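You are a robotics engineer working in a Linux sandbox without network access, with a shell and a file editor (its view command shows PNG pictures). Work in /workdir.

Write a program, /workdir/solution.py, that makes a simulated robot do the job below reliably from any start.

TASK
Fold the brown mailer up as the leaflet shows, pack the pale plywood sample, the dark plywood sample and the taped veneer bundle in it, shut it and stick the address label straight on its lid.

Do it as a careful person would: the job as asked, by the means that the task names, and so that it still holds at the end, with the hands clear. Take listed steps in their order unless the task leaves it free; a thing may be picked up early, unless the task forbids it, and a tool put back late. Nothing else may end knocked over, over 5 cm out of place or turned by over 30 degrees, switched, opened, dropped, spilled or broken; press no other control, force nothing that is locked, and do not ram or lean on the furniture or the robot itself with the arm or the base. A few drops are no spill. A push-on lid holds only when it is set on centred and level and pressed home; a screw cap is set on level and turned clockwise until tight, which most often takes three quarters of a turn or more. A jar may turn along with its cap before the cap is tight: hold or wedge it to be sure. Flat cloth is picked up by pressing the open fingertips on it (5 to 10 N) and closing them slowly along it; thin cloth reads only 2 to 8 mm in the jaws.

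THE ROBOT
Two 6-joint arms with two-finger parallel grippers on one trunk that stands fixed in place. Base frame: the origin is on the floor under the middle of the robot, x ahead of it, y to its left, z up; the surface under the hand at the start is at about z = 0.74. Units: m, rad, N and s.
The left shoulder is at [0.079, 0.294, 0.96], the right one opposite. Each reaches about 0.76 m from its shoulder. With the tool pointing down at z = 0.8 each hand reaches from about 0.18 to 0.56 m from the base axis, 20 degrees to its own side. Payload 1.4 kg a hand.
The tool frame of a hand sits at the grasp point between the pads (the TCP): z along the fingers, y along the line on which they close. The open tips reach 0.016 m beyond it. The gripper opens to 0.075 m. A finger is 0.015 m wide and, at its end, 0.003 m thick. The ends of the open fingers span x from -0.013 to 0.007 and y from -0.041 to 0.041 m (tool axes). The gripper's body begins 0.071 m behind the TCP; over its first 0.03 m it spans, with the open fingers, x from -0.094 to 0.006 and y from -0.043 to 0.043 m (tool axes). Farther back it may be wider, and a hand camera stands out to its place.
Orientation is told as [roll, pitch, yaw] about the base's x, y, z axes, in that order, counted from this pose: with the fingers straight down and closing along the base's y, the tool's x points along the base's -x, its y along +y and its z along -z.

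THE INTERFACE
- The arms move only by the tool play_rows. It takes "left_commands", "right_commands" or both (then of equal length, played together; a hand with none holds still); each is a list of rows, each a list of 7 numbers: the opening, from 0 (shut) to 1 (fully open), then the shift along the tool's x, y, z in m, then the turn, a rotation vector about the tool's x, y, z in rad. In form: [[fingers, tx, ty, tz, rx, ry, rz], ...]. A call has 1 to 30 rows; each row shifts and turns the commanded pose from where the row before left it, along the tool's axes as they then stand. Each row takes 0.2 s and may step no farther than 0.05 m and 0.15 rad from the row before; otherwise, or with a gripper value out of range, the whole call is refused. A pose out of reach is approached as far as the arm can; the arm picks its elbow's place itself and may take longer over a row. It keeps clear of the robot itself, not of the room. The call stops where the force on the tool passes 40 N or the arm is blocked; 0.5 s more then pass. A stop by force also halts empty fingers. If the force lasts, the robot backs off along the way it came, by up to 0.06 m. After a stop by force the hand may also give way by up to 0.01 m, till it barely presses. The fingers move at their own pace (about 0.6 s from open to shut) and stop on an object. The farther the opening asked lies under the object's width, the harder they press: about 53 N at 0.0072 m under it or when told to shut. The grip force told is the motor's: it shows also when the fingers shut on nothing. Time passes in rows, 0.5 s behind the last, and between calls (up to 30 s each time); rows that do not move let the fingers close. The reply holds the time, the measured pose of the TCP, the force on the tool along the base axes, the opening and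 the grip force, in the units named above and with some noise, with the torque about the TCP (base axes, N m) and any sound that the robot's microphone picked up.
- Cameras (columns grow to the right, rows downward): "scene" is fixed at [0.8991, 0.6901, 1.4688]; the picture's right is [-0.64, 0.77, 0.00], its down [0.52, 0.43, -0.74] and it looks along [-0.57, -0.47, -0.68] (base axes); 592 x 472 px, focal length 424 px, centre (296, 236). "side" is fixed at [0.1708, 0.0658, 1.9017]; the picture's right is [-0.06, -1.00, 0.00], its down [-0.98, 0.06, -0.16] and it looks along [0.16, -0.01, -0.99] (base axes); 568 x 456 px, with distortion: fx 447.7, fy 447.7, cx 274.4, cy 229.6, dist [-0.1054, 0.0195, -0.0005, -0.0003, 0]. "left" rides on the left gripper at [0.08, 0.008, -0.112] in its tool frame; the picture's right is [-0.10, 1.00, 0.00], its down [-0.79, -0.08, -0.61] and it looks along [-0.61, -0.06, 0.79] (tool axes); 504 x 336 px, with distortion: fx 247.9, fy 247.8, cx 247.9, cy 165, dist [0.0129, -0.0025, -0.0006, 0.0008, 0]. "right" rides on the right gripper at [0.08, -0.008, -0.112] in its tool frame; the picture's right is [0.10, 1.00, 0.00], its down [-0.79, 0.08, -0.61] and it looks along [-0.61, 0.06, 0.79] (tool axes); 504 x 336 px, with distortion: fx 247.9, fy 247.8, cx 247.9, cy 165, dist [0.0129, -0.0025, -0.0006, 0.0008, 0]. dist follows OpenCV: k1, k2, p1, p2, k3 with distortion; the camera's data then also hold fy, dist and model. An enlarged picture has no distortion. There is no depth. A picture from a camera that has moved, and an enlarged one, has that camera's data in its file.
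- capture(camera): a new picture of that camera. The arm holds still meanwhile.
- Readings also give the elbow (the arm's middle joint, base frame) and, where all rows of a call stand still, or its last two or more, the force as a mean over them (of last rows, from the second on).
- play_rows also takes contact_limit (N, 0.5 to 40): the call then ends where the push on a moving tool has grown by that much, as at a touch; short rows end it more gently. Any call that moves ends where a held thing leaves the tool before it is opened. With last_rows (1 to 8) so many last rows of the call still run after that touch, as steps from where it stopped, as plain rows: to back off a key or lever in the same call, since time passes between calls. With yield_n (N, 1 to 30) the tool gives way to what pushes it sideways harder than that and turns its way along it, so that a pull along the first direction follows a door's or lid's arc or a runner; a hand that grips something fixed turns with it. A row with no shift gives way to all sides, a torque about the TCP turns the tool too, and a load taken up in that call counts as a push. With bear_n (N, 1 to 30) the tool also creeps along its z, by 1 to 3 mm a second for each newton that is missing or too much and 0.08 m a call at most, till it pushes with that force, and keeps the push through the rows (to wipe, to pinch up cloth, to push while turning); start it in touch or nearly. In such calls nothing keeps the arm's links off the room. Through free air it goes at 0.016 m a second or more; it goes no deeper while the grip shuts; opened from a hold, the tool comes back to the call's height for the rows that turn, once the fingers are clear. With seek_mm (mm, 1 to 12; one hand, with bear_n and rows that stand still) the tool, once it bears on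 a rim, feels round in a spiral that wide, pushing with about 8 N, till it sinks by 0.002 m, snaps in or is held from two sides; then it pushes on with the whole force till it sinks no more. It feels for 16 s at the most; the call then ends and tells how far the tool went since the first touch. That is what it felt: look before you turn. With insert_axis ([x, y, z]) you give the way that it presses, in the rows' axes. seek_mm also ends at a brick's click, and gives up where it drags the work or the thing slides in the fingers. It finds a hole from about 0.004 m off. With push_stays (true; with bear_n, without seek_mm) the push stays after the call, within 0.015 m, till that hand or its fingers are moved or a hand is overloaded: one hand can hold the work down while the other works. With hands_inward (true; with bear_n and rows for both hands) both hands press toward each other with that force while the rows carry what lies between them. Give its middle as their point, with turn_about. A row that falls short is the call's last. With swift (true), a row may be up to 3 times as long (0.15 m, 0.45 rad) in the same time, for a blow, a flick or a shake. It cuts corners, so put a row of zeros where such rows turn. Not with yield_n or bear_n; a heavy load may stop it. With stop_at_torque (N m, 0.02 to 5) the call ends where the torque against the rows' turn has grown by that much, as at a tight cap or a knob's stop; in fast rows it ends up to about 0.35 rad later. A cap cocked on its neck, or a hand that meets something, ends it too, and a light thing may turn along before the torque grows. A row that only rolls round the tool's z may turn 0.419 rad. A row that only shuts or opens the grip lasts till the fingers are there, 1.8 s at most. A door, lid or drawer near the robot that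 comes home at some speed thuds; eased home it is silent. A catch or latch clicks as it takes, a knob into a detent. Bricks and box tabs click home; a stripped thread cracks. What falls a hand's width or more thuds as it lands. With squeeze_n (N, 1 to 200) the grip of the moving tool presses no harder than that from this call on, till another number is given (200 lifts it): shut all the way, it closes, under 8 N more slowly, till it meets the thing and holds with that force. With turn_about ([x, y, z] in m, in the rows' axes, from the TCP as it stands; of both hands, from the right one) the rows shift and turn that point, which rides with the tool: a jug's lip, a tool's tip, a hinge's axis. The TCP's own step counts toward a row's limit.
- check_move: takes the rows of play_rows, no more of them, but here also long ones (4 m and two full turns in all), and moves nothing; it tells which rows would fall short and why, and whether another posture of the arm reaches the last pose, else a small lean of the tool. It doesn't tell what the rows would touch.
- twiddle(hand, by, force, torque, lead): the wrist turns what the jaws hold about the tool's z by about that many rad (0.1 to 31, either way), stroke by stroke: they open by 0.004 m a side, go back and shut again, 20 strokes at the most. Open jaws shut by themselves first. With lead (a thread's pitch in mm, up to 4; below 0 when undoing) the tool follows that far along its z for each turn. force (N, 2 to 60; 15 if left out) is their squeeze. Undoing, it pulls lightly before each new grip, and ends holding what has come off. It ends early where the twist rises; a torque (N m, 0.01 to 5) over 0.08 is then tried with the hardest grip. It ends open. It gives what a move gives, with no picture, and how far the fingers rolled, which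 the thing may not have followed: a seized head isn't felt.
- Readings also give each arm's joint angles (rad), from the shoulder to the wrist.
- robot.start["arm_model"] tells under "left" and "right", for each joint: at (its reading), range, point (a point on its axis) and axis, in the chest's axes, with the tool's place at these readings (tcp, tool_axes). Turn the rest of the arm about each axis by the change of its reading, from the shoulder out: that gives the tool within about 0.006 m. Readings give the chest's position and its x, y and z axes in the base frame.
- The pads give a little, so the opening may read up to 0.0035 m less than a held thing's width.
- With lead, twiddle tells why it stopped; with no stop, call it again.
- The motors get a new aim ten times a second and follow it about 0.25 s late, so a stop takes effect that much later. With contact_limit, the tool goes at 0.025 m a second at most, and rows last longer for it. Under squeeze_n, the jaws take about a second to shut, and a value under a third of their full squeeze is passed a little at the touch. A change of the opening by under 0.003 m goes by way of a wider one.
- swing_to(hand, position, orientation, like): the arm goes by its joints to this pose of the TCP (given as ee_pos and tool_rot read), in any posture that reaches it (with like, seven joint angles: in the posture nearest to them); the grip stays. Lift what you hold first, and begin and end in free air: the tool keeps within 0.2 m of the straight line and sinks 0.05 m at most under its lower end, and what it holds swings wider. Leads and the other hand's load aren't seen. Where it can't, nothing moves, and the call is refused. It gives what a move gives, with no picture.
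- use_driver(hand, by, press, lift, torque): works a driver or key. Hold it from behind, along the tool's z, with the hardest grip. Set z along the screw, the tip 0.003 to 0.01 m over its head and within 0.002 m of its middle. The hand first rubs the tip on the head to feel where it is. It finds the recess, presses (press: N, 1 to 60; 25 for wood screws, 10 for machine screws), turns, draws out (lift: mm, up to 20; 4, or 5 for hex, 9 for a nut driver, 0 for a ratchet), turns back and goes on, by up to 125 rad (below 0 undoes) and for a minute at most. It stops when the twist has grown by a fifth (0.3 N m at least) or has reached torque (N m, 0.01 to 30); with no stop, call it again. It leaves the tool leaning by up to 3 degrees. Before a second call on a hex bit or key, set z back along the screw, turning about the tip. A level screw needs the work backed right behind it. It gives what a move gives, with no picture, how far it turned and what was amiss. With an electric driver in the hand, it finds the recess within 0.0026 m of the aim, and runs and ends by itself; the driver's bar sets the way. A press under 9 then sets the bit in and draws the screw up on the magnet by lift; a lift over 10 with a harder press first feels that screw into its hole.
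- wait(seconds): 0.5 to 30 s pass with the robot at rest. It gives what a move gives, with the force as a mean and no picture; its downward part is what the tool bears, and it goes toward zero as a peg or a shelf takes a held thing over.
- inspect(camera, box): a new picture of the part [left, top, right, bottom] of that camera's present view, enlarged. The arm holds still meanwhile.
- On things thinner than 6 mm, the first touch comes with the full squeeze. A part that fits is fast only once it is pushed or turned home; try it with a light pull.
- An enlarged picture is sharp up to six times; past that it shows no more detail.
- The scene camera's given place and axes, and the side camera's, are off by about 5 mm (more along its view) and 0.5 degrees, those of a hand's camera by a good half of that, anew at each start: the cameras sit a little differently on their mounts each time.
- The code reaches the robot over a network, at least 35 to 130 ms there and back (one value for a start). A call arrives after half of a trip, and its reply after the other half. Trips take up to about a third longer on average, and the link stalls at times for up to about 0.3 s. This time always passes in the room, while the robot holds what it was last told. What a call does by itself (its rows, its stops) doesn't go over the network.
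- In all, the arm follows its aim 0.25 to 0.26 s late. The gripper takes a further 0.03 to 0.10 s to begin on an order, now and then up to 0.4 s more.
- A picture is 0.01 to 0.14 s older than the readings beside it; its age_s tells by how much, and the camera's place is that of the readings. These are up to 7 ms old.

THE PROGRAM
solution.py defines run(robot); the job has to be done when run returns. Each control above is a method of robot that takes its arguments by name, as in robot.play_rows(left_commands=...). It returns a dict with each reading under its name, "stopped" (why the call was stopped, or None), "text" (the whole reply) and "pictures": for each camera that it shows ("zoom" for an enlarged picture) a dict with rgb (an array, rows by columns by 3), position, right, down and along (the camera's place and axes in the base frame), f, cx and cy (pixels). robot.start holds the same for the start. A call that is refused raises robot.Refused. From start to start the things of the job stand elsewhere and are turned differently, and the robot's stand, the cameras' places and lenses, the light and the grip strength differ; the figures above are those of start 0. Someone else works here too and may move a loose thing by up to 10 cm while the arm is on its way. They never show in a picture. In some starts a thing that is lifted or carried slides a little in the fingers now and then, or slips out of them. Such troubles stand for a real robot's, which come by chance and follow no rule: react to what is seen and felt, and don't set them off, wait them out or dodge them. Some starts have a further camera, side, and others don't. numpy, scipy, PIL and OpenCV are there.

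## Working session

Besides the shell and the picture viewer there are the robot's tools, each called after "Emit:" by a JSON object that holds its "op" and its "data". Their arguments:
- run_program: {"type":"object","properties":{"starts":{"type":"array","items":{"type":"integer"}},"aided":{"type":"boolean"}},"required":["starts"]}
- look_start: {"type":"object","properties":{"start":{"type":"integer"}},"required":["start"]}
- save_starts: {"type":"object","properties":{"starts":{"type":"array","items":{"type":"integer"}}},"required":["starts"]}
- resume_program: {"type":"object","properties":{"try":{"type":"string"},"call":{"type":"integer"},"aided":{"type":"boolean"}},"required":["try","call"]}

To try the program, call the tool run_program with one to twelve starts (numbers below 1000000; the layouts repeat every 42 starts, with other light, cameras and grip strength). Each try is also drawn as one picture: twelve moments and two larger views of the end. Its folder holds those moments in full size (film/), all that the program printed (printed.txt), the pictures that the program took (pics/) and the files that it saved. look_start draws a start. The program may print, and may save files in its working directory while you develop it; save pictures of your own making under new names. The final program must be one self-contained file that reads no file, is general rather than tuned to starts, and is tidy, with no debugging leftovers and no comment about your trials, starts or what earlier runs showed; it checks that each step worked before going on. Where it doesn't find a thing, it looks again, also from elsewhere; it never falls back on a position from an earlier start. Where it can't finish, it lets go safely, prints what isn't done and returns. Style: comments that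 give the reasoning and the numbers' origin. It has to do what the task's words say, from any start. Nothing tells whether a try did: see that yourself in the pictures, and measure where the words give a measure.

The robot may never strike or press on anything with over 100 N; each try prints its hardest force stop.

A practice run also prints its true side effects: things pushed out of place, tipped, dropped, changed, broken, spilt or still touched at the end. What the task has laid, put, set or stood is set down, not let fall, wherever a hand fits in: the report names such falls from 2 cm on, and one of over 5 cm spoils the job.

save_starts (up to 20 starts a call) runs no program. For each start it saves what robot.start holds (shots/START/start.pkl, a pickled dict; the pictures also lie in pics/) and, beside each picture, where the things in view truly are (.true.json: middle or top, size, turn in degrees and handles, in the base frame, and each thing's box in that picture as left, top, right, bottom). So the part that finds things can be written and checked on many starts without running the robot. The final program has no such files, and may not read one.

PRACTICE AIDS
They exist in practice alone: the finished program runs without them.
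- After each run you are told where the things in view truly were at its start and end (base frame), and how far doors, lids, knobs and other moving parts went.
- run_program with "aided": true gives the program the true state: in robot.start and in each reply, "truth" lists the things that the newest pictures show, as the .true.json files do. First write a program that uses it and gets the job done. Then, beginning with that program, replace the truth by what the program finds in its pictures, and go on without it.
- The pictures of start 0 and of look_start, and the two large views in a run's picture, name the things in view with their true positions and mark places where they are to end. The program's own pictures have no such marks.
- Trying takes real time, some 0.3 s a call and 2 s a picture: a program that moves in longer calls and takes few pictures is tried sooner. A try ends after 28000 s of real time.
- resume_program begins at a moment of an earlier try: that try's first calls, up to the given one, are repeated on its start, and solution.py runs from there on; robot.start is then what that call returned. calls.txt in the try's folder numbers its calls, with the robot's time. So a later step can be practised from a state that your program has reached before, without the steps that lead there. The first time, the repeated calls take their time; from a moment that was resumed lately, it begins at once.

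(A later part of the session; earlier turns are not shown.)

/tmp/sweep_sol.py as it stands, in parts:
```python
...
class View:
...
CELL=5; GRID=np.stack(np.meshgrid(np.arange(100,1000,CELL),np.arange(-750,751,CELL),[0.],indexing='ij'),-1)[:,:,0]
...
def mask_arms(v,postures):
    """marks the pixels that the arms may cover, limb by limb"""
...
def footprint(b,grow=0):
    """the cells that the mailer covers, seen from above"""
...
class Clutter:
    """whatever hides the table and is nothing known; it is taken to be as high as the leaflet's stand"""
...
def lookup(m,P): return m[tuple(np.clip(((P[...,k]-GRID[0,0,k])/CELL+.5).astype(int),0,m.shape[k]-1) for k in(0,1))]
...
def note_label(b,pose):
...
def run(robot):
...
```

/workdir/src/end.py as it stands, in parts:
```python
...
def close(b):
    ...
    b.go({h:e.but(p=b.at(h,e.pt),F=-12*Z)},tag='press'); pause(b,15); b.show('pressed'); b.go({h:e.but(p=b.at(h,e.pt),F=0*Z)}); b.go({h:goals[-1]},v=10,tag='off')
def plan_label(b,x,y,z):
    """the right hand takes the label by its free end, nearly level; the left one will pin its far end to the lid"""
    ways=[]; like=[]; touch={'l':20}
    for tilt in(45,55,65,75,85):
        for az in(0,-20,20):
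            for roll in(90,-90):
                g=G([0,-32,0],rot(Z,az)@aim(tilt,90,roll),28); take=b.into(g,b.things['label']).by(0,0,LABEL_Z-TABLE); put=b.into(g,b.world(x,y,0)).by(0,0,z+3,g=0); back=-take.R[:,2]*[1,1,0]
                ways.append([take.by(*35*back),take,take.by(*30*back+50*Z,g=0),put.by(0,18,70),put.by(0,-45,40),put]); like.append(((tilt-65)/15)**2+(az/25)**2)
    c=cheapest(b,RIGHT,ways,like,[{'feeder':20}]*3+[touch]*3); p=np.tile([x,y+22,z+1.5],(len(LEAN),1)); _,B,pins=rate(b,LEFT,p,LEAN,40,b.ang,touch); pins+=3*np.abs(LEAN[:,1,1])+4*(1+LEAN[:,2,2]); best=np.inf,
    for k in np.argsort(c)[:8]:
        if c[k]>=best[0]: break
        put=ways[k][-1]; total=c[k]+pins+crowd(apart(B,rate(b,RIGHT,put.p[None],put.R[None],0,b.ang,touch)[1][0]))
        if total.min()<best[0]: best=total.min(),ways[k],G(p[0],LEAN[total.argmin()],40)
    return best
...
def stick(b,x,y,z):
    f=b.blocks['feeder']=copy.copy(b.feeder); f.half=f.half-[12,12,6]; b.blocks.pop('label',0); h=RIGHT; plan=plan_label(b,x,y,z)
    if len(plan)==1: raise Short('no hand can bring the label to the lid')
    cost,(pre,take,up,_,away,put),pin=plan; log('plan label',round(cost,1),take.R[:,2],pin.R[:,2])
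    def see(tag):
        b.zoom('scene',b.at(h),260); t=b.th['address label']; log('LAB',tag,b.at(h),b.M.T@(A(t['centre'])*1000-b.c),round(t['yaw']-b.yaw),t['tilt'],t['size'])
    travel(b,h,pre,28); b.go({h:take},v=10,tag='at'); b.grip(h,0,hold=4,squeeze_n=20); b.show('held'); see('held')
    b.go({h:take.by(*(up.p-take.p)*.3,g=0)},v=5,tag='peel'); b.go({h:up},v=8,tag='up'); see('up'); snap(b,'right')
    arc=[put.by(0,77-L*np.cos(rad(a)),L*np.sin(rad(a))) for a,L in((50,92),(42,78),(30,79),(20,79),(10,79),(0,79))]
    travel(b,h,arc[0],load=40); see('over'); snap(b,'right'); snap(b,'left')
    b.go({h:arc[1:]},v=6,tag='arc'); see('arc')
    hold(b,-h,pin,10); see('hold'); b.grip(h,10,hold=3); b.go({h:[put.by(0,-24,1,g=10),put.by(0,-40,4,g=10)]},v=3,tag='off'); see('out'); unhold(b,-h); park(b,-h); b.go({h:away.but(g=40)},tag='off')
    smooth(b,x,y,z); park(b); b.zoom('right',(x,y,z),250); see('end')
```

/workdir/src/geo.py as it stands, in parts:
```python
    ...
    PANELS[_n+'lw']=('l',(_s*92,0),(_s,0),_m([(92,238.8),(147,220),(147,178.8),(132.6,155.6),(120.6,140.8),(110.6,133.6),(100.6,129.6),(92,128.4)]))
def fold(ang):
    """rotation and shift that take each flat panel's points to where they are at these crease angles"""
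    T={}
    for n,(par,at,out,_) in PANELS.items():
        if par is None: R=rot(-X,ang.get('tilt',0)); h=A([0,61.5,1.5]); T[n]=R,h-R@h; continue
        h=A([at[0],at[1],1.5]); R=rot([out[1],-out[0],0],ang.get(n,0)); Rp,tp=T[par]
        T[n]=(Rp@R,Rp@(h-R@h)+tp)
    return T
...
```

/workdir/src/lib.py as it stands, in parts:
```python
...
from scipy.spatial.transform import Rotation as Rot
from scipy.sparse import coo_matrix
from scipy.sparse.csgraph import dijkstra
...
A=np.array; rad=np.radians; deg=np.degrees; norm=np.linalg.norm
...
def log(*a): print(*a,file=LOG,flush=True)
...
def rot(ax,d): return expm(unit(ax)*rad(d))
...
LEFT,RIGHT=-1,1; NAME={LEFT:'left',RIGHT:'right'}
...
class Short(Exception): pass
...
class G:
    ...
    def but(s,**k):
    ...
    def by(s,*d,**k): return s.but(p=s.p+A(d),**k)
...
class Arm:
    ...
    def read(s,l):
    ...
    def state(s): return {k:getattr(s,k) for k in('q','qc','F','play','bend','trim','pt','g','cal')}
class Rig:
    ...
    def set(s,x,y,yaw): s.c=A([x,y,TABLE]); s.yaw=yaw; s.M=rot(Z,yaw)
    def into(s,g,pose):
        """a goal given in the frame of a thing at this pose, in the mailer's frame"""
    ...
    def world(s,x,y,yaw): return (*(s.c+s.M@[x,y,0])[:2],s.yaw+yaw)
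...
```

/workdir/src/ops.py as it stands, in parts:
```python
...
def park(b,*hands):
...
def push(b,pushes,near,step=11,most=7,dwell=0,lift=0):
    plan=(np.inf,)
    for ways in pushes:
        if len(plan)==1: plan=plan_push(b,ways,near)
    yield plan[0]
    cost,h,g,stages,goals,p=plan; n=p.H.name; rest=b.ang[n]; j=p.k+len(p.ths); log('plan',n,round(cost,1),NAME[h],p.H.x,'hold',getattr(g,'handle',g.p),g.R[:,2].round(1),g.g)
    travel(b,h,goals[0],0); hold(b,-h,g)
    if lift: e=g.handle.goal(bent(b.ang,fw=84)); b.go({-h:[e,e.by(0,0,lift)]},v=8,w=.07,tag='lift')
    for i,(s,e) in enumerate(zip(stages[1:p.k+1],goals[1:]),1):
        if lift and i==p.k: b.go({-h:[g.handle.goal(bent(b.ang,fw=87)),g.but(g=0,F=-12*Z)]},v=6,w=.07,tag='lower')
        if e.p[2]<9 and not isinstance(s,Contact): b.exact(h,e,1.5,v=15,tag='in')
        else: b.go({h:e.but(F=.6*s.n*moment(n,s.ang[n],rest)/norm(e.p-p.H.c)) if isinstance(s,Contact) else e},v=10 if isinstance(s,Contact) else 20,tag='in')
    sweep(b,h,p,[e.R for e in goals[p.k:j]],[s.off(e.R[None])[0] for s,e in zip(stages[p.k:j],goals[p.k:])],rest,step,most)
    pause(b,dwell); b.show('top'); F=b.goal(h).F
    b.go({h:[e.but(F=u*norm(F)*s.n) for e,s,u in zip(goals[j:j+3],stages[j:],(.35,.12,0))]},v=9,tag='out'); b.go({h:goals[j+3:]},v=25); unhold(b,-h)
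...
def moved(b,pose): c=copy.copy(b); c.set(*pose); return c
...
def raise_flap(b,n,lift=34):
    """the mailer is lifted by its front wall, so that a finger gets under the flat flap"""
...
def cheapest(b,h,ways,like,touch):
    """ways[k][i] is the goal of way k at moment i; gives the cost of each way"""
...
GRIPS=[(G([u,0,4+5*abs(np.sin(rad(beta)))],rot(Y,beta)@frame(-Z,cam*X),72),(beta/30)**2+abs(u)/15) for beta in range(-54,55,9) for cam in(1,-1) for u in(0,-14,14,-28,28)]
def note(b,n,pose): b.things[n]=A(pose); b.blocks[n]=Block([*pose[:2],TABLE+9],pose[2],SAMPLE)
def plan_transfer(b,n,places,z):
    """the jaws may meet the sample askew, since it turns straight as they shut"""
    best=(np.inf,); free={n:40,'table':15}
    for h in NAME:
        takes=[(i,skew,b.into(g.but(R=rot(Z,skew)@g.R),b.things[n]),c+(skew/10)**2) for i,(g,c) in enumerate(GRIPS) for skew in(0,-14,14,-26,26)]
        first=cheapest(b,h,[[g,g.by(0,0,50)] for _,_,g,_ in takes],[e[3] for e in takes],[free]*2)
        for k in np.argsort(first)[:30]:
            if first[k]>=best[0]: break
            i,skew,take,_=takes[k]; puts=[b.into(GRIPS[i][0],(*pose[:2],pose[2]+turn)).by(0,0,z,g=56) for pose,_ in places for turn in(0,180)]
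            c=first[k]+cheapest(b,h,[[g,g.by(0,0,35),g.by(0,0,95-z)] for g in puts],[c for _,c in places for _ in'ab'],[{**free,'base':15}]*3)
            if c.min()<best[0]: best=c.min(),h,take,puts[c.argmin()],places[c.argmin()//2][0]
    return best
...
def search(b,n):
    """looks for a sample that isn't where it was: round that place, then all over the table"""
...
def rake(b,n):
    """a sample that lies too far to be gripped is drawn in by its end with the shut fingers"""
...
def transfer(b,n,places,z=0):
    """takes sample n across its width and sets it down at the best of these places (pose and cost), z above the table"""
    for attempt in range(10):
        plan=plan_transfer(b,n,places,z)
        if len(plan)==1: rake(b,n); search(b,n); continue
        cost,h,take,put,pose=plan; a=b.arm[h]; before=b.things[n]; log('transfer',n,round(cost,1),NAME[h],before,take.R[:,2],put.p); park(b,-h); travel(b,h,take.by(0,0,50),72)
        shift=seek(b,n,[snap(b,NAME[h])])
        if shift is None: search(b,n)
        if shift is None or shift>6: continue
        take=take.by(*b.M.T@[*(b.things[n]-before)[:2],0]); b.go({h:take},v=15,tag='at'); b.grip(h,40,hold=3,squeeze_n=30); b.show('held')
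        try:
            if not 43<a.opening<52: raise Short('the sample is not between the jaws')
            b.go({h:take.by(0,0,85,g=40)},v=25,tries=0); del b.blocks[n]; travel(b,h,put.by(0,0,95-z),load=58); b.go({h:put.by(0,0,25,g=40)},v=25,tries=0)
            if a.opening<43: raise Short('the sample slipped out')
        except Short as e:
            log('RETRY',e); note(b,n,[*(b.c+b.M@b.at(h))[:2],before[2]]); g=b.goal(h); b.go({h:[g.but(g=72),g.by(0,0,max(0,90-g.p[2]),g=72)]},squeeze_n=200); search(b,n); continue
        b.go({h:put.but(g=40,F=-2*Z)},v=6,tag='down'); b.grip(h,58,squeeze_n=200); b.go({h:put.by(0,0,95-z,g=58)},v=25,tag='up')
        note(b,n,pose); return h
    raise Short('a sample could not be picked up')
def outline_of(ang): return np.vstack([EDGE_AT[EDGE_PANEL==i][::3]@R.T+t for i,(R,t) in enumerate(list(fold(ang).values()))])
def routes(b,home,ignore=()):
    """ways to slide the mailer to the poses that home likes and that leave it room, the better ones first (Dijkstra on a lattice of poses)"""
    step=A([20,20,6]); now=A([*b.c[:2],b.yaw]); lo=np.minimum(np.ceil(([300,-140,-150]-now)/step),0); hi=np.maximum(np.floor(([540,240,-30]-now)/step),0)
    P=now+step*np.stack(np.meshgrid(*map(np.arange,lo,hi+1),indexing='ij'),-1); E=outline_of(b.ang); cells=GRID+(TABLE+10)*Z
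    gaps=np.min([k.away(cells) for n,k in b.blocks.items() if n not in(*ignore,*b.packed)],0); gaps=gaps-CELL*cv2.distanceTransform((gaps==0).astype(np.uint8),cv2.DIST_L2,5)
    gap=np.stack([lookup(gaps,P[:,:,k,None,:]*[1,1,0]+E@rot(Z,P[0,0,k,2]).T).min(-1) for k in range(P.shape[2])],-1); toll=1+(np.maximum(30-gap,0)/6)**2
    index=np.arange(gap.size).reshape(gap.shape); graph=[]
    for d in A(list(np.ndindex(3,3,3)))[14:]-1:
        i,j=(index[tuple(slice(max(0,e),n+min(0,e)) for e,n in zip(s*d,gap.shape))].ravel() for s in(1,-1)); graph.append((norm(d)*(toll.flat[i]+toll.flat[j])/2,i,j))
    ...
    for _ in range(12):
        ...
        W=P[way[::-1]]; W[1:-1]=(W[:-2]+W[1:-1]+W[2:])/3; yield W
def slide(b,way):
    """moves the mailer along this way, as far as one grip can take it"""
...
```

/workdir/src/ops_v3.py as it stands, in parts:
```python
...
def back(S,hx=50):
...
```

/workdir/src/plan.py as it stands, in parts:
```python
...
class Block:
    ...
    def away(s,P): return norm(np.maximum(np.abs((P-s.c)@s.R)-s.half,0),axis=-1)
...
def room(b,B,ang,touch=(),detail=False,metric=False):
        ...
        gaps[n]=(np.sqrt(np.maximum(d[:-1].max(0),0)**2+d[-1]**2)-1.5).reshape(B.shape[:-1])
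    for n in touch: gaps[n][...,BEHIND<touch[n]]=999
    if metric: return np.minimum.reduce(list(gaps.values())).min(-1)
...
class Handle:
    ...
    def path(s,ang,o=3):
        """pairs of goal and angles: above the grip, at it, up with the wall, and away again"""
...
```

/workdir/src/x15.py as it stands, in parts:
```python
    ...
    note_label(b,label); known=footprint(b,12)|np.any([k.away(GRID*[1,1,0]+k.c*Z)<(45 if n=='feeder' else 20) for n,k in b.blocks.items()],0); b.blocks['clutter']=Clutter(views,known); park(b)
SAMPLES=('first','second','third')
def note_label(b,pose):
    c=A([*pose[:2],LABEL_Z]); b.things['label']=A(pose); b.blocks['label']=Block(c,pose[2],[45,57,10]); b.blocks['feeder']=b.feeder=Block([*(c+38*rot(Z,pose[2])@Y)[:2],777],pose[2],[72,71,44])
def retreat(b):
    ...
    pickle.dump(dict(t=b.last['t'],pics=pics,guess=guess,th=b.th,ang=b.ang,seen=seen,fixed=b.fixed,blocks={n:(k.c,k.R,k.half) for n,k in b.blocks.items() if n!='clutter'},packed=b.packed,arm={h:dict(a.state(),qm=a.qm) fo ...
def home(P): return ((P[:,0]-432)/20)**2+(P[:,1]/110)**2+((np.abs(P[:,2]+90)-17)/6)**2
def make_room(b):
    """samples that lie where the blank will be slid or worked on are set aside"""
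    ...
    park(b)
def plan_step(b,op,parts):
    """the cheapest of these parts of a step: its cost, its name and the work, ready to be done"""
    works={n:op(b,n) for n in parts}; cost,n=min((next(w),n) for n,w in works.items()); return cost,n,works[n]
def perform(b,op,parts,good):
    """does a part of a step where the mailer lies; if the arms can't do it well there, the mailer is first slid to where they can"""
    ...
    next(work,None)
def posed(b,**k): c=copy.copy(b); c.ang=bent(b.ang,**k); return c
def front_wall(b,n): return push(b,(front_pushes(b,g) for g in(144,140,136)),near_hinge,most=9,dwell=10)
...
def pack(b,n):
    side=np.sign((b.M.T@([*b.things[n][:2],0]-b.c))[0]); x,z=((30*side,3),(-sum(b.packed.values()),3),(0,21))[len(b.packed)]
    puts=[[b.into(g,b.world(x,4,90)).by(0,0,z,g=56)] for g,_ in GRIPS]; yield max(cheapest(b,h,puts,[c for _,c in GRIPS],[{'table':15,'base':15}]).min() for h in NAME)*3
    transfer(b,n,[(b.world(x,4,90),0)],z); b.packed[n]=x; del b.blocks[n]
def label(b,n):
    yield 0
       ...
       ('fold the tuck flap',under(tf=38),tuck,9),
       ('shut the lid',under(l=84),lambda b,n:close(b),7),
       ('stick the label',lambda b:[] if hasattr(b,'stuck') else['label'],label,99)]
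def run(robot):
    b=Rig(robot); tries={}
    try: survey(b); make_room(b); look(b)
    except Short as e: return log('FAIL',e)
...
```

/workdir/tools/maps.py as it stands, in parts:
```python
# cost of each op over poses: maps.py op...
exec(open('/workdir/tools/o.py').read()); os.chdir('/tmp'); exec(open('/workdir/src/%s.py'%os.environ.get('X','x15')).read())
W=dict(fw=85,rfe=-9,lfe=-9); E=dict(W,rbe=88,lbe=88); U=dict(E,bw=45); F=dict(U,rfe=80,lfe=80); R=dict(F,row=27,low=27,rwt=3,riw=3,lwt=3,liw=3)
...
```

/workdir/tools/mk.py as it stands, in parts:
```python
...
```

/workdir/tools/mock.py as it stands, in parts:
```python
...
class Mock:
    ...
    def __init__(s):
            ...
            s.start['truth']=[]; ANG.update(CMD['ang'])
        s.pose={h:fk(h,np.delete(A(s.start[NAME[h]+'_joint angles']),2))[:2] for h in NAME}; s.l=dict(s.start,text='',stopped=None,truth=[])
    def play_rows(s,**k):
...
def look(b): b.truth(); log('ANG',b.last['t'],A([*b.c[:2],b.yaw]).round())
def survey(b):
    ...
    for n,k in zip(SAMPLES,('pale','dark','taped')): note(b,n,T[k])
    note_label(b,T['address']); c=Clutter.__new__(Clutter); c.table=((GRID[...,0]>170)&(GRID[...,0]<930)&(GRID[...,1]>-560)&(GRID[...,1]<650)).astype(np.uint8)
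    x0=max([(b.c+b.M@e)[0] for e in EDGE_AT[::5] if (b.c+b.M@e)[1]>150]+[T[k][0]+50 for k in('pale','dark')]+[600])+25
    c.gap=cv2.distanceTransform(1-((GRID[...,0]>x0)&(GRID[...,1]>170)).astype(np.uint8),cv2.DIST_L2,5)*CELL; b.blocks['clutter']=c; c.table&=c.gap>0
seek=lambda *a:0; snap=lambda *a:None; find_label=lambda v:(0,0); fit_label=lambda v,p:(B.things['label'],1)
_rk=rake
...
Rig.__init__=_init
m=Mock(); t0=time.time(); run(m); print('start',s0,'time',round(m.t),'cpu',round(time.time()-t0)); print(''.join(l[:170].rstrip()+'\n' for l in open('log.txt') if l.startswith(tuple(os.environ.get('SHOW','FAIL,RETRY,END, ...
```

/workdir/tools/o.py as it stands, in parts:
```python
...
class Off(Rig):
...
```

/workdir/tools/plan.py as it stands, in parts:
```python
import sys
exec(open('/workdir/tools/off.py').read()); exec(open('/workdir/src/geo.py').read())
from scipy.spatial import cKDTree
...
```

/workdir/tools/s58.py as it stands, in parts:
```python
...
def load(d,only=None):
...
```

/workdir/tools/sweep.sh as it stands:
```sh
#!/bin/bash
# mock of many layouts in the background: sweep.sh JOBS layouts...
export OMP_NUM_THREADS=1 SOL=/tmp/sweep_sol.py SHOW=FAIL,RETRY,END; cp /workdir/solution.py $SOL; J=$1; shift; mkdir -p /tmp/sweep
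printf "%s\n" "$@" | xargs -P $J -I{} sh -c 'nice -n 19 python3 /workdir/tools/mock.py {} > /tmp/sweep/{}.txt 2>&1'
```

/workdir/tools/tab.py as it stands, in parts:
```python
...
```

```bash
cd /tmp; for s in 1 5 9 0 20 40; do echo == $s; grep -E "^(STEP|ANG|RETRY|FAIL|END|cost|  there|transfer|plan (rake|haul|carry))" m_start$s/log.txt | cut -c1-120 | awk '/^RETRY/{print; exit} {print}' | tail -16 | grep -v "^STEP"; done; cd /workdir; python3 tools/tab.py 2>/dev/null | head -44
```

```text
== 1
cost second 9.4
transfer second 8.6 left [ 612.  439. -114.] [-0.5  0.2 -0.8] [30.   4.   9.9]
ANG 742.9 [ 439.   38. -104.]
cost third 4.3
transfer third 1.4 right [ 430. -291.   15.] [-0.3  0.5 -0.8] [ 0.   4.  27.9]
ANG 767.2 [ 439.   38. -104.]
cost tf 3.4
ANG 788.3 [ 439.   38. -104.]
cost l 2.7
ANG 813.5 [ 439.   38. -104.]
cost label 0
RETRY no hand can bring the label to the lid
== 5
  there [ 433.   30. -106.] 4.9
plan carry 0.0 -1 [ 30.  -61.5  43. ] [ 0.  0. -1.] [ 393.   90. -106.] [ 433.   30. -106.]
ANG 486.9 [ 433.   30. -106.]
cost row 4.9
ANG 535.1 [ 433.   30. -106.]
cost llw 3.9
ANG 573.3 [ 433.   30. -106.]
cost rlw 3.3
ANG 610.5 [ 433.   30. -106.]
cost first 9.4
plan rake 0.045576740963375606
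plan rake inf
RETRY a sample lies out of reach
== 9
cost llw 4.2
ANG 713.6 [403.  25. -82.]
cost first 8.7
transfer first 5.8 left [360. 470.   0.] [ 0.1  0.4 -0.9] [-30.    4.    9.3]
ANG 735.8 [403.  25. -82.]
cost second 8.7
transfer second 5.8 left [500. 490.  60.] [-0.4  0.3 -0.9] [30.   4.   9.3]
ANG 760.1 [403.  25. -82.]
cost third 4.3
plan rake 0.045576740963375606
plan rake inf
RETRY a sample lies out of reach
== 0
ANG 444.5 [437. -41. -69.]
cost row inf
  there [ 437.   19. -105.] inf
  there [437.  -1. -75.] inf
  there [ 417.   59. -111.] inf
  there [ 437.   19. -117.] inf
  there [417.  -1. -63.] inf
  there [397.  19. -75.] inf
  there [ 397.   19. -111.] inf
  there [ 457.   59. -111.] inf
  there [397.  59. -69.] inf
  there [397.  39. -99.] inf
  there [ 417.  -21. -117.] inf
  there [477. -41. -69.] inf
RETRY the arms find no way
== 20
ANG 332.2 [ 349.  214. -119.]
cost lbe inf
  there [ 349.  174. -113.] 4.8
  there [329.  34. -65.] 1.3
plan carry 1.6 -1 [-30.  -65.1  42.8] [-0.2  0.1 -1. ] [ 349.  214. -119.] [329.  34. -65.]
ANG 348.7 [329.  34. -65.]
cost lbe 1.3
ANG 386.1 [329.  34. -65.]
cost lbe inf
  there [ 349.  174. -113.] inf
  there [329.  74. -71.] inf
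  there [ 349.  214. -119.] inf
  there [ 329.  134. -107.] inf
RETRY the arms find no way
== 40
ANG 538.2 [387.  81. -96.]
cost row inf
  there [ 427.   81. -114.] inf
  there [ 407.  121. -108.] inf
  there [ 427.   81. -102.] inf
  there [407. 101. -72.] inf
  there [ 407.  161. -114.] inf
  there [ 387.   81. -108.] inf
  there [ 467.   81. -114.] inf
  there [387. 141. -78.] inf
  there [ 387.  101. -120.] inf
  there [407.  81. -84.] inf
  there [ 367.  121. -108.] inf
  there [407.  81. -60.] inf
RETRY the arms find no way
['address label', 'brown mailer', 'taped veneer bundle', 'label feeder', 'dark plywood sample', 'pale plywood sample']
 0  357   -1  -69| 334  464   77| 476  330 -155| 260 -249   -9| 382 -344 -123 S
 1  419  118  160| 266  405  127| 612  439 -114| 430 -291   15| 573 -235  -53 S
 2  379  147 -125| 293  505 -111| 538  403  -56| 368 -260 -161| 535 -213  -81 S
 3  421   58 -110| 432  393   18| 627  249 -138| 456 -226  -31| 426 -408  -64 S
 4  322   89 -105| 249  470 -109| 434  461   38| 294 -247  131| 515 -251  -56 S
 5  513   90  146| 330  344  159| 494  380   36| 368 -365  -10| 641 -166  -98 S
 6  470  152 -179| 347  494  139| 550  467 -157| 325 -322  160| 508 -250  -90 S
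 7  424   28 -119| 392  307 -126| 581  372  -15| 296 -358   31| 477 -392  -64 S
 8  394   18 -116| 363  293  120| 526  448  -57| 430 -428 -118| 669 -284 -123 S
 9  363   85 -106| 385  454  -71| 550  417   68| 307 -278 -157| 565 -176 -102 S
10  422   69 -116| 555  474  -95| 396  352  -44| 351 -317 -124| 471 -249  -61 S
11  336  -10  -92| 466  264  -44| 421  385  136| 285 -457 -121| 626 -303  -61 S
12  464  131  142| 321  402  -47| 572  336   -5| 361 -330  126| 457 -356  -89 S
13  280  -18  -83| 406  333  -50| 543  229   99| 294 -392  -75| 451 -303 -112 S
14  287  -62  -71| 492  390  -93| 471  195    1| 291 -387  174| 592 -343  -86 S
15  394   10    7| 293  371 -122| 447  566  -81| 345 -226   78| 501 -243  -60 S
16  417  142  -86| 272  410   69| 561  489   60| 397 -286  -95| 509 -187  -59 S
17  489  141 -143| 435  449  -74| 585  423 -165| 525 -383    1| 482 -224 -110 S
18  462   66 -137| 341  290  161| 512  419  102| 358 -394   90| 450 -347  -86 S
19  394  101  -97| 274  355   22| 553  445   86| 285 -291   17| 512 -312 -116 S
20  269  174 -113| 396  525   65| 500  340   -9| 394 -124  -63| 546 -133  -97 S
21  424   69  -72| 517  344   96| 635  337  -38| 514 -280   65| 656 -276  -59 S
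22  444   91 -112| 376  432   25| 536  424 -114| 258 -342  106| 585 -187 -123 S
23  284   49 -114| 318  443   36| 554  274  118| 416 -386  -14| 549 -256  -78 S
24  424  -46 -108| 482  287 -141| 630  301  179| 507 -392  119| 647 -325 -116 S
25  266  229  -39| 331  592 -117| 196  486  -12| 218 -209  174| 502 -124  -98 S
26  309  -35  -75| 278  283  102| 490  361 -178| 321 -379   32| 575 -262  -92 S
27  468   27 -175| 270  331 -107| 537  278   23| 292 -281 -153| 477 -439  -93 S
28  438  194  -93| 326  511  -67| 652  427    8| 468 -326 -120| 581 -182  -60 S
29  262   95 -110| 288  401  -74| 466  379  120| 237 -254  -91| 322 -273 -112 S
30  461   12  -22| 334  434   51| 468  540  116| 289 -188   86| 515 -213  -90 S
31  429 -107   30| 576  291   19| 434  364 -161| 237 -396  115| 458 -350  -90 S
32  336  119  -87| 442  438  152| 565  319  164| 364 -212  -52| 628 -209  -66 S
33  448   -4 -111| 435  232   64| 637  325  -10| 499 -497   51| 698 -405 -107 S
34  357  -35  -83| 359  307  -39| 562  408   16| 282 -348 -132| 428 -327  -82 S
35  456  -53  -78| 347  272   39| 585  223 -144| 402 -358  -40| 566 -344  -60 S
36  371   99 -104| 333  433  -43| 543  417 -156| 353 -234  -15| 456 -265  -88 S
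37  433   22  -87| 467  347 -161| 479  536  110| 360 -363 -102| 640 -236  -53 S
38  398 -119  -22| 291  197 -165| 462  261  -63| 296 -363   57| 458 -380 -111 S
39  461  -16 -127| 386  362   89| 608  298  158| 370 -400   21| 594 -389 -123 S
40  327   81  -78| 358  541   92| 473  360  101| 621  -62  174| 385 -252  -86 S
41  462  -21  -88| 571  234  124| 401  331    1| 371 -337   48| 660 -330  -74 S
[]
```

```bash
cd /workdir; python3 - <<'E'
s=open('src/geo.py').read()
s=s.replace('''def fold(ang):
    """rotation and shift that take each flat panel's points to where they are at these crease angles"""
    T={}
''','''def fold(ang):
    """rotation and shift that take each flat panel's points to where they are at these crease angles"""
    return _fold(tuple(ang.items()))
@lru_cache(4096)
def _fold(angles):
    T={}; ang=dict(angles)
''')
open('src/geo.py','w').write(s)
s=open('src/lib.py').read()
s=s.replace("from scipy.sparse import coo_matrix","from functools import lru_cache\nfrom scipy.sparse import coo_matrix")
open('src/lib.py','w').write(s)
s=open('tools/mock.py').read()
i=s.index("    note_label(b,T['address']);"); j=s.index("seek=lambda")
s=s[:i]+'''    note_label(b,T['address']); views=[View(p) for c,p in m.start['pictures'].items() if c in b.fixed]; st=m.start
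    for v in views: mask_arms(v,{h:(np.delete(A(st[NAME[h]+'_joint angles']),2),75,0) for h in NAME})
    known=footprint(b,25)|np.any([k.away(GRID*[1,1,0]+k.c*Z)<(55 if n=='feeder' else 30) for n,k in b.blocks.items()],0)|((GRID[...,0]<520)&(GRID[...,0]>200)&(np.abs(GRID[...,1])<480)); b.blocks['clutter']=Clutter(views,known)
_rt=retreat
def retreat(b):
    if not os.path.exists('state.pkl'): pickle.dump({k:v for k,v in b.__dict__.items() if k not in('r','last','cams')},open('state.pkl','wb'))
    if os.environ.get('STOP','1')=='1': raise KeyboardInterrupt
    _rt(b)
if os.path.exists('state.pkl'): os.remove('state.pkl')
'''+s[j:]
s=s.replace("m=Mock(); t0=time.time(); run(m); print(","m=Mock(); t0=time.time()\ntry: run(m)\nexcept KeyboardInterrupt: log('FAIL',[l for l in open('log.txt') if l.startswith('STEP')][-1:])\nprint(")
open('tools/mock.py','w').write(s)
open('tools/o.py','a').write('''def state(n):
    b=Off((400,0,-90)); b.__dict__.update(pickle.load(open(f'/tmp/m_start{n}/state.pkl','rb'))); return b
def plot(bs,name='view/s.png'):
    out=[]
    for b in bs:
        im=np.zeros(GRID.shape[:2]+(3,),np.uint8); c=b.blocks['clutter']; im[c.table>0]=(60,110,60); im[c.gap==0]=(0,0,200); im[footprint(b)]=(70,130,190)
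        for n,k in b.blocks.items():
            if n!='clutter': im[k.away(GRID*[1,1,0]+k.c*Z)==0]=(255,255,255) if n=='label' else(40,40,40) if n=='feeder' else(150,220,240)
        out.append(im[::-1,::-1])
    out+=[0*out[0]]*(-len(out)%4); cv2.imwrite(name,np.vstack([np.hstack(out[i:i+4]) for i in range(0,len(out),4)]))
''')
E
export OMP_NUM_THREADS=1; python3 tools/mk.py x15; tools/sweep.sh 2 1 5 9 0 20 40; for s in 1 5 9 0 20 40; do tail -n 4 /tmp/sweep/$s.txt | grep .; done; python3 - <<'E'
exec(open('/workdir/tools/o.py').read())
plot([state(n) for n in(1,5,9,0,20,40) if os.path.exists(f'/tmp/m_start{n}/state.pkl')])
E
```

```text
start 1 time 676 cpu 39
RETRY a sample lies out of reach
FAIL ['STEP pack the samples 675.7\n']
start 5 time 798 cpu 38
END None [1, 1, 1, 1, 1, 1, 1, 1, 1, 1, 1, 1, 1, 1, 1, 1, 1, 1, 1]
start 9 time 677 cpu 42
RETRY a sample lies out of reach
FAIL ['STEP pack the samples 657.9\n']
start 0 time 444 cpu 38
RETRY the arms find no way
FAIL ['STEP raise the sides 443.8\n']
start 20 time 908 cpu 93
END None [1, 1, 1, 1, 1, 1, 1, 1, 1, 1, 1, 1, 1, 1, 1, 1, 1, 1, 1]
start 40 time 489 cpu 40
RETRY the arms find no way
FAIL ['STEP raise the sides 488.6\n']
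```

View /workdir/view/s.png

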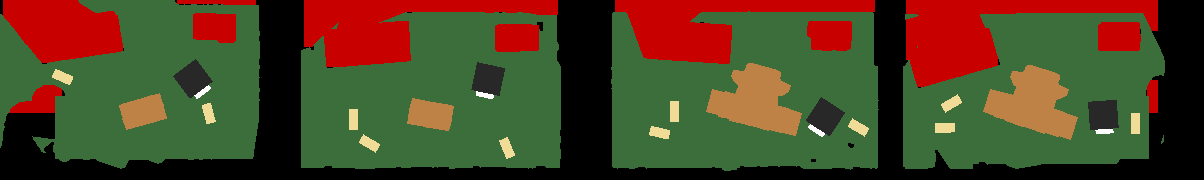

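```bash
cd /workdir; export OMP_NUM_THREADS=1; cat > /tmp/t.py <<'E'
exec(open('/workdir/tools/o.py').read()); os.chdir('/tmp'); exec(open('/workdir/src/x15.py').read())
b=state(9); print(b.things,b.packed,b.c,b.yaw); print(open('/tmp/m_start9/log.txt').read()[-700:])
for n in(0,40):
    b=state(n); print(n,b.c,b.yaw,b.things,b.ang)
    for x in(460,420,380,340):
        o=''
        for a in(-105,-90,-75,-60,-45):
            for y in(260,200,140,80,0):
                c=moved(b,(x,y,a)); E=outline_of(c.ang)@c.M.T+c.c; E[:,2]=TABLE+10; gap=min(k.away(E).min() for n,k in b.blocks.items() if n not in SAMPLES); c.blocks={n:k for n,k in b.blocks.items() if n not in SAMPLES}
                v=next(raise_flap(c,'r')) if gap>14 else None; o+='  x' if v is None else f'{min(v,99):3.0f}' if v<np.inf else'  .'
            o+=' |'
        print(x,o)
E
python3 /tmp/t.py
```

```text
{'first': array([400., 490.,   0.]), 'second': array([280., 410.,  60.]), 'third': array([ 257., -278., -157.]), 'label': array([ 565., -176., -102.])} {} [423. 105. 740.] -100.0
641.5 R[78 19 120] d[0 0 0] F[0 1 0] 
   !! 
rlw112r45x-1 642.4 R[67 24 119] d[0 0 0] F[0 1 0] 
   !! 
rlw128r45x-1 643.3 R[57 33 120] d[0 0 0] F[0 1 0] 
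   !! 
rlw144r45x-1 644.2 R[50 41 120] d[0 0 0] F[0 1 0] 
top 644.2 L[-32 -60 38] d[0 0 0] F[-1 0 -1] R[50 41 120] d[0 0 0] F[0 1 0] rlw=97
   !! 
out 646.3 R[100 16 120] d[0 0 0] F[0 1 0] 
   !! 
   !! 
ease 648.5 L[-32 -62 38] d[0 0 0] F[-1 0 -1] 
   !! 
   !! 
   !! 
   !! 
ANG 657.9 [ 423.  105. -100.]
STEP pack the samples 657.9
cost third 9.4
plan rake 0.045576740963375606
   !! 
   !! 
rake 666.5 R[414 -64 8] d[0 0 0] F[0 1 0] 
   !! 
   !! 
   !! 
plan rake inf
RETRY a sample lies out of reach
FAIL ['STEP pack the samples 657.9\n']

0 [437.  -1. 740.] -105.0 {'first': array([334., 464.,  77.]), 'second': array([440., 390.,   0.]), 'third': array([ 360., -530.,   60.]), 'label': array([ 382., -344., -123.])} {'base': 0, 'fw': 85, 'bw': 45, 'l': 0, 'tf': 0, 'rfe': 85, 'rbe': 85, 'row': 0, 'rwt': 0, 'riw': 0, 'rlw': 0, 'lfe': 85, 'lbe': 85, 'low': 27, 'lwt': 0, 'liw': 0, 'llw': 0, 'tilt': 0}
460   x  x  x  x  . |  x  x  x  x  . |  x  x  x  x  x |  x  x  x  x  . |  x  x  x  x  x |
420   0  0  0  .  . |  0  0  0  .  . |  0  0  0  .  . |  1  1  1  1  . |  .  .  .  .  . |
380   5  7  7  .  . |  0  0  1  .  . |  0  0  0  .  . |  0  0  0  .  . |  3  2  2  2  . |
340   .  .  .  .  . |  0  0  2  .  . |  0  0  0  .  . |  0  0  0  .  . |  2  2  2  2  . |
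40 [427. 121. 740.] -108.0 {'first': array([358., 541.,  92.]), 'second': array([480., 510., 120.]), 'third': array([ 380., -410.,    0.]), 'label': array([ 385., -252.,  -86.])} {'base': 0, 'fw': 85, 'bw': 45, 'l': 0, 'tf': 0, 'rfe': 85, 'rbe': 85, 'row': 0, 'rwt': 0, 'riw': 0, 'rlw': 0, 'lfe': 85, 'lbe': 85, 'low': 27, 'lwt': 0, 'liw': 0, 'llw': 0, 'tilt': 0}
460   x  x  .  x  x |  x  x  .  .  x |  x  x  x  x  x |  x  x  .  .  x |  x  x  x  .  . |
420   x  6  .  .  x |  x  .  .  .  x |  x  .  .  .  x |  x  2  .  .  x |  x  .  .  .  x |
380   5  .  .  .  x |  1  .  .  .  x |  0  .  .  .  x |  0  1  .  .  x |  3  2  .  .  x |
340   .  .  .  .  x |  0  .  .  .  x |  0  .  .  .  x |  0  3  .  .  x |  2  2  .  .  x |
```

```bash
cd /workdir; python3 - <<'E'
s=open('src/x15.py').read()
i=s.index('def home('); j=s.index('def plan_step')
s=s[:i]+'''def swept(b,way,grow):
    """the cells that the mailer passes over on this way, and those within grow of where it ends"""
    return np.any([footprint(moved(b,p),22) for p in way]+[footprint(moved(b,way[-1]),grow)],0)
def lying_in(b,cells): return [n for n in SAMPLES if n not in b.packed and cells[b.blocks[n].away(GRID+(TABLE+9)*Z)==0].any()]
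def spare_places(b,n,used):
    """free places on the table for sample n, on its own side and off the cells in used"""
    gap=np.minimum(cv2.distanceTransform((~used).astype(np.uint8),cv2.DIST_L2,5),cv2.distanceTransform(b.blocks['clutter'].table&~footprint(b,15),cv2.DIST_L2,5)-2)*CELL
    side=np.sign(b.things[n][1]-b.c[1]); cells=GRID[::4,::4].reshape(-1,3)+(TABLE+9)*Z; free=np.min([lookup(gap,cells)]+[k.away(cells)-22 for m,k in b.blocks.items() if m!=n],0)
    cost=np.where((free>52)&(cells[:,1]*side>0),norm((cells[:,:2]-[380,side*450])/[100,110],axis=1)**2+(np.maximum(75-free,0)/20)**2,np.inf)
    return [((*cells[i,:2],yaw),cost[i]) for i in np.argsort(cost)[:8] if cost[i]<8 for yaw in(0,60,120)]
'''+s[j:]
i=s.index('def perform'); j=s.index('def posed')
s=s[:i]+'''def restage(b,op,parts,good,cost):
    """slides the mailer to where the arms can do a step better, after setting aside the samples in the way; False if there's no such place"""
    best=min(cost-2,30),None
    for way in routes(b):
        used=swept(b,way,75); aside=lying_in(b,used)*(op is not pack) or lying_in(b,swept(b,way,22)); c=moved(b,way[-1]); c.blocks={n:k for n,k in b.blocks.items() if n not in aside}
        if(len(way)==1 and not aside)or not all(spare_places(b,n,used) for n in aside): continue
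        there=plan_step(c,op,parts)[0]; log('  there',way[-1],aside,round(there,1))
        if there<best[0]: best=there,way,used,aside
        if there<good: break
    if best[1] is None: return False
    _,way,used,aside=best
    for n in sorted(aside,key=lambda n:-abs(b.things[n][1])): transfer(b,n,spare_places(b,n,used))
    if len(way)>1: park(b); slide(b,way)
    park(b); look(b); return True
def perform(b,op,parts,good):
    for moves in range(5):
        cost,n,work=plan_step(b,op,parts); log('cost',n,round(cost,1))
        if cost<good or moves==4 or op is label or not restage(b,op,parts,good,cost): break
    if cost==np.inf: raise Short('the arms find no way')
    next(work,None)
'''+s[j:]
i=s.index("    puts=[[b.into(g,b.world(x,4,90))"); j=s.index('def label(')
s=s[:i]+'''    places=[(b.world(x,4,90),0)]; yield plan_transfer(b,n,places,z)[0] if min(c.min() for _,c in takes(b,n).values())<np.inf else 11
    transfer(b,n,places,z); b.packed[n]=x; del b.blocks[n]
def shut(b,n):
    """the shut mailer can't be slid any more, so it has to stand well for the label too"""
    c=posed(b,l=90,tf=90); work=close(b); cost=plan_label(c,20,0,66.5)[0]; yield cost if cost==np.inf else max(next(work),cost/2)
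    next(work,None)
'''+s[j:]
s=s.replace("lambda b,n:close(b),7)","shut,7)").replace("survey(b); make_room(b); look(b)","survey(b); look(b)").replace("SAMPLES=('first','second','third')\n","")
s=s.replace("b.blocks['feeder']=b.feeder=Block","b.blocks['feeder']=Block")
open('src/x15.py','w').write(s)

s=open('src/ops.py').read()
i=s.index('def plan_transfer'); j=s.index("        for k in np.argsort(first)[:30]:")
s=s[:i]+'''def takes(b,n):
    """for each hand the grips on sample n and their cost; the jaws may meet it askew, since it turns straight as they shut"""
    ways=[(i,b.into(g.but(R=rot(Z,skew)@g.R),b.things[n]),c+(skew/10)**2) for i,(g,c) in enumerate(GRIPS) for skew in(0,-14,14,-26,26)]; free={n:40,'table':15}
    return {h:(ways,cheapest(b,h,[[g,g.by(0,0,50)] for _,g,_ in ways],[c for *_,c in ways],[free]*2)) for h in NAME}
def plan_transfer(b,n,places,z):
    best=(np.inf,); free={n:40,'table':15}
    for h,(ways,first) in takes(b,n).items():
'''+s[j:]
s=s.replace("i,skew,take,_=takes[k];","i,take,_=ways[k];")
s=s.replace("        if len(plan)==1: rake(b,n); search(b,n); continue\n","""        if len(plan)==1:
            if min(c.min() for _,c in takes(b,n).values())<np.inf: raise Short('no hand can carry a sample to its place')
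            rake(b,n); search(b,n); continue
""")
s=s.replace("GRIPS=[","SAMPLES=('first','second','third')\nGRIPS=[")
i=s.index('def routes'); j=s.index('def slide')
s=s[:i]+'''def routes(b):
    """ways to slide the mailer to poses that leave it room, the likelier ones first (Dijkstra on a lattice of poses); the first way is to stay"""
    step=A([20,20,6]); now=A([*b.c[:2],b.yaw]); lo=np.minimum(np.ceil(([320,-180,-140]-now)/step),0); hi=np.maximum(np.floor(([500,290,-40]-now)/step),0); yield now[None]
    P=now+step*np.stack(np.meshgrid(*map(np.arange,lo,hi+1),indexing='ij'),-1); E=outline_of(b.ang); cells=GRID+(TABLE+10)*Z
    def gap_to(names):
        gaps=np.min([b.blocks[n].away(cells) for n in names]+[999+0*cells[...,0]],0); gaps=gaps-CELL*cv2.distanceTransform((gaps==0).astype(np.uint8),cv2.DIST_L2,5)
        return np.stack([lookup(gaps,P[:,:,k,None,:]*[1,1,0]+E@rot(Z,P[0,0,k,2]).T).min(-1) for k in range(P.shape[2])],-1)
    gap=gap_to(set(b.blocks)-set(SAMPLES)); loose=sum(gap_to([n])<30 for n in SAMPLES if n in b.blocks); toll=1+loose+(np.maximum(30-gap,0)/6)**2
    index=np.arange(gap.size).reshape(gap.shape); graph=[]
    for d in A(list(np.ndindex(3,3,3)))[14:]-1:
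        i,j=(index[tuple(slice(max(0,e),n+min(0,e)) for e,n in zip(s*d,gap.shape))].ravel() for s in(1,-1)); graph.append((norm(d)*(toll.flat[i]+toll.flat[j])/2,i,j))
    w,i,j=map(np.concatenate,zip(*graph)); start=index[tuple((-lo).astype(int))]; far,back=dijkstra(coo_matrix((w,(i,j)),shape=(gap.size,)*2),False,start,True)
    P=P.reshape(-1,3); gap=(gap+0*loose).ravel(); home=((P[:,0]-430)/30)**2+(P[:,1]/150)**2+((np.abs(P[:,2]+90)-16)/11)**2
    cost=home+far/15+.4*np.ravel(loose)+(np.maximum(70-gap,0)/25)**2+np.where(gap<14,np.inf,0); cost[np.abs((P-now)/step).max(1)<1.5]=np.inf
    for _ in range(70):
        way=[cost.argmin()]
        if cost[way[0]]>40: return
        cost[np.abs((P-P[way[0]])/step/[1,2,1]).max(1)<1.4]=np.inf
        while way[-1]!=start: way.append(back[way[-1]])
        W=P[way[::-1]]; W[1:-1]=(W[:-2]+W[1:-1]+W[2:])/3; yield W
'''+s[j:]
open('src/ops.py','w').write(s)

s=open('src/end.py').read()
s=s.replace("""    f=b.blocks['feeder']=copy.copy(b.feeder); f.half=f.half-[12,12,6]; b.blocks.pop('label',0); h=RIGHT; plan=plan_label(b,x,y,z)""","""    h=RIGHT; plan=plan_label(b,x,y,z); b.blocks=close_to_feeder(b.blocks)""")
s=s.replace('''def plan_label(b,x,y,z):''','''def close_to_feeder(blocks):
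    """the obstacles for a hand that takes the label: not the label, and the feeder without its margin"""
    f=copy.copy(blocks['feeder']); f.half=A([60,59,38],np.float32); return {n:f if n=='feeder' else k for n,k in blocks.items() if n!='label'}
def plan_label(b,x,y,z):''').replace("    ways=[]; like=[]; touch={'l':20}\n","    ways=[]; like=[]; touch={'l':20}; b=copy.copy(b); b.blocks=close_to_feeder(b.blocks)\n")
open('src/end.py','w').write(s)
s=open('tools/mock.py').read()
s=s.replace("(GRID[...,0]<520)&(GRID[...,0]>200)&(np.abs(GRID[...,1])<480))","(GRID[...,0]<590)&(GRID[...,0]>200)&(np.abs(GRID[...,1]-40)<600))").replace("stopped=None,truth=[])","stopped=None,truth=[]); s.l['text']='t: 0'")
open('tools/mock.py','w').write(s)
E
export OMP_NUM_THREADS=1; python3 tools/mk.py x15; tools/sweep.sh 2 0 40 1 9 29 25; for s in 0 40 1 9 29 25; do tail -n 4 /tmp/sweep/$s.txt | grep .; done
```

```text
start 0 time 908 cpu 51
END None [1, 1, 1, 1, 1, 1, 1, 1, 1, 1, 1, 1, 1, 1, 1, 1, 1, 1, 1]
start 40 time 990 cpu 55
END None [1, 1, 1, 1, 1, 1, 1, 1, 1, 1, 1, 1, 1, 1, 1, 1, 1, 1, 1]
start 1 time 851 cpu 47
END None [1, 1, 1, 1, 1, 1, 1, 1, 1, 1, 1, 1, 1, 1, 1, 1, 1, 1, 1]
  File "<string>", line 855, in cheapest
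  File "<string>", line 409, in rate
  File "<string>", line 394, in room
KeyError: 'third'
start 29 time 41 cpu 14
RETRY a sample lies out of reach
FAIL ['STEP crease the front wall 4.3\n']
start 25 time 257 cpu 16
RETRY the arms find no way
FAIL ['STEP fold the back ears 256.8\n']
```

```bash
cd /workdir; sed -i "s/    for n in touch: gaps\[n\]/    for n in gaps.keys()\&touch: gaps[n]/" src/plan.py; export OMP_NUM_THREADS=1; python3 tools/mk.py x15; python3 -c "print({'a':1}.keys()&())"; (nohup tools/sweep.sh 1 $(seq 2 39) 41 >/dev/null 2>&1 &); sleep 45; cat /tmp/sweep/2.txt
```

```text
set()
```

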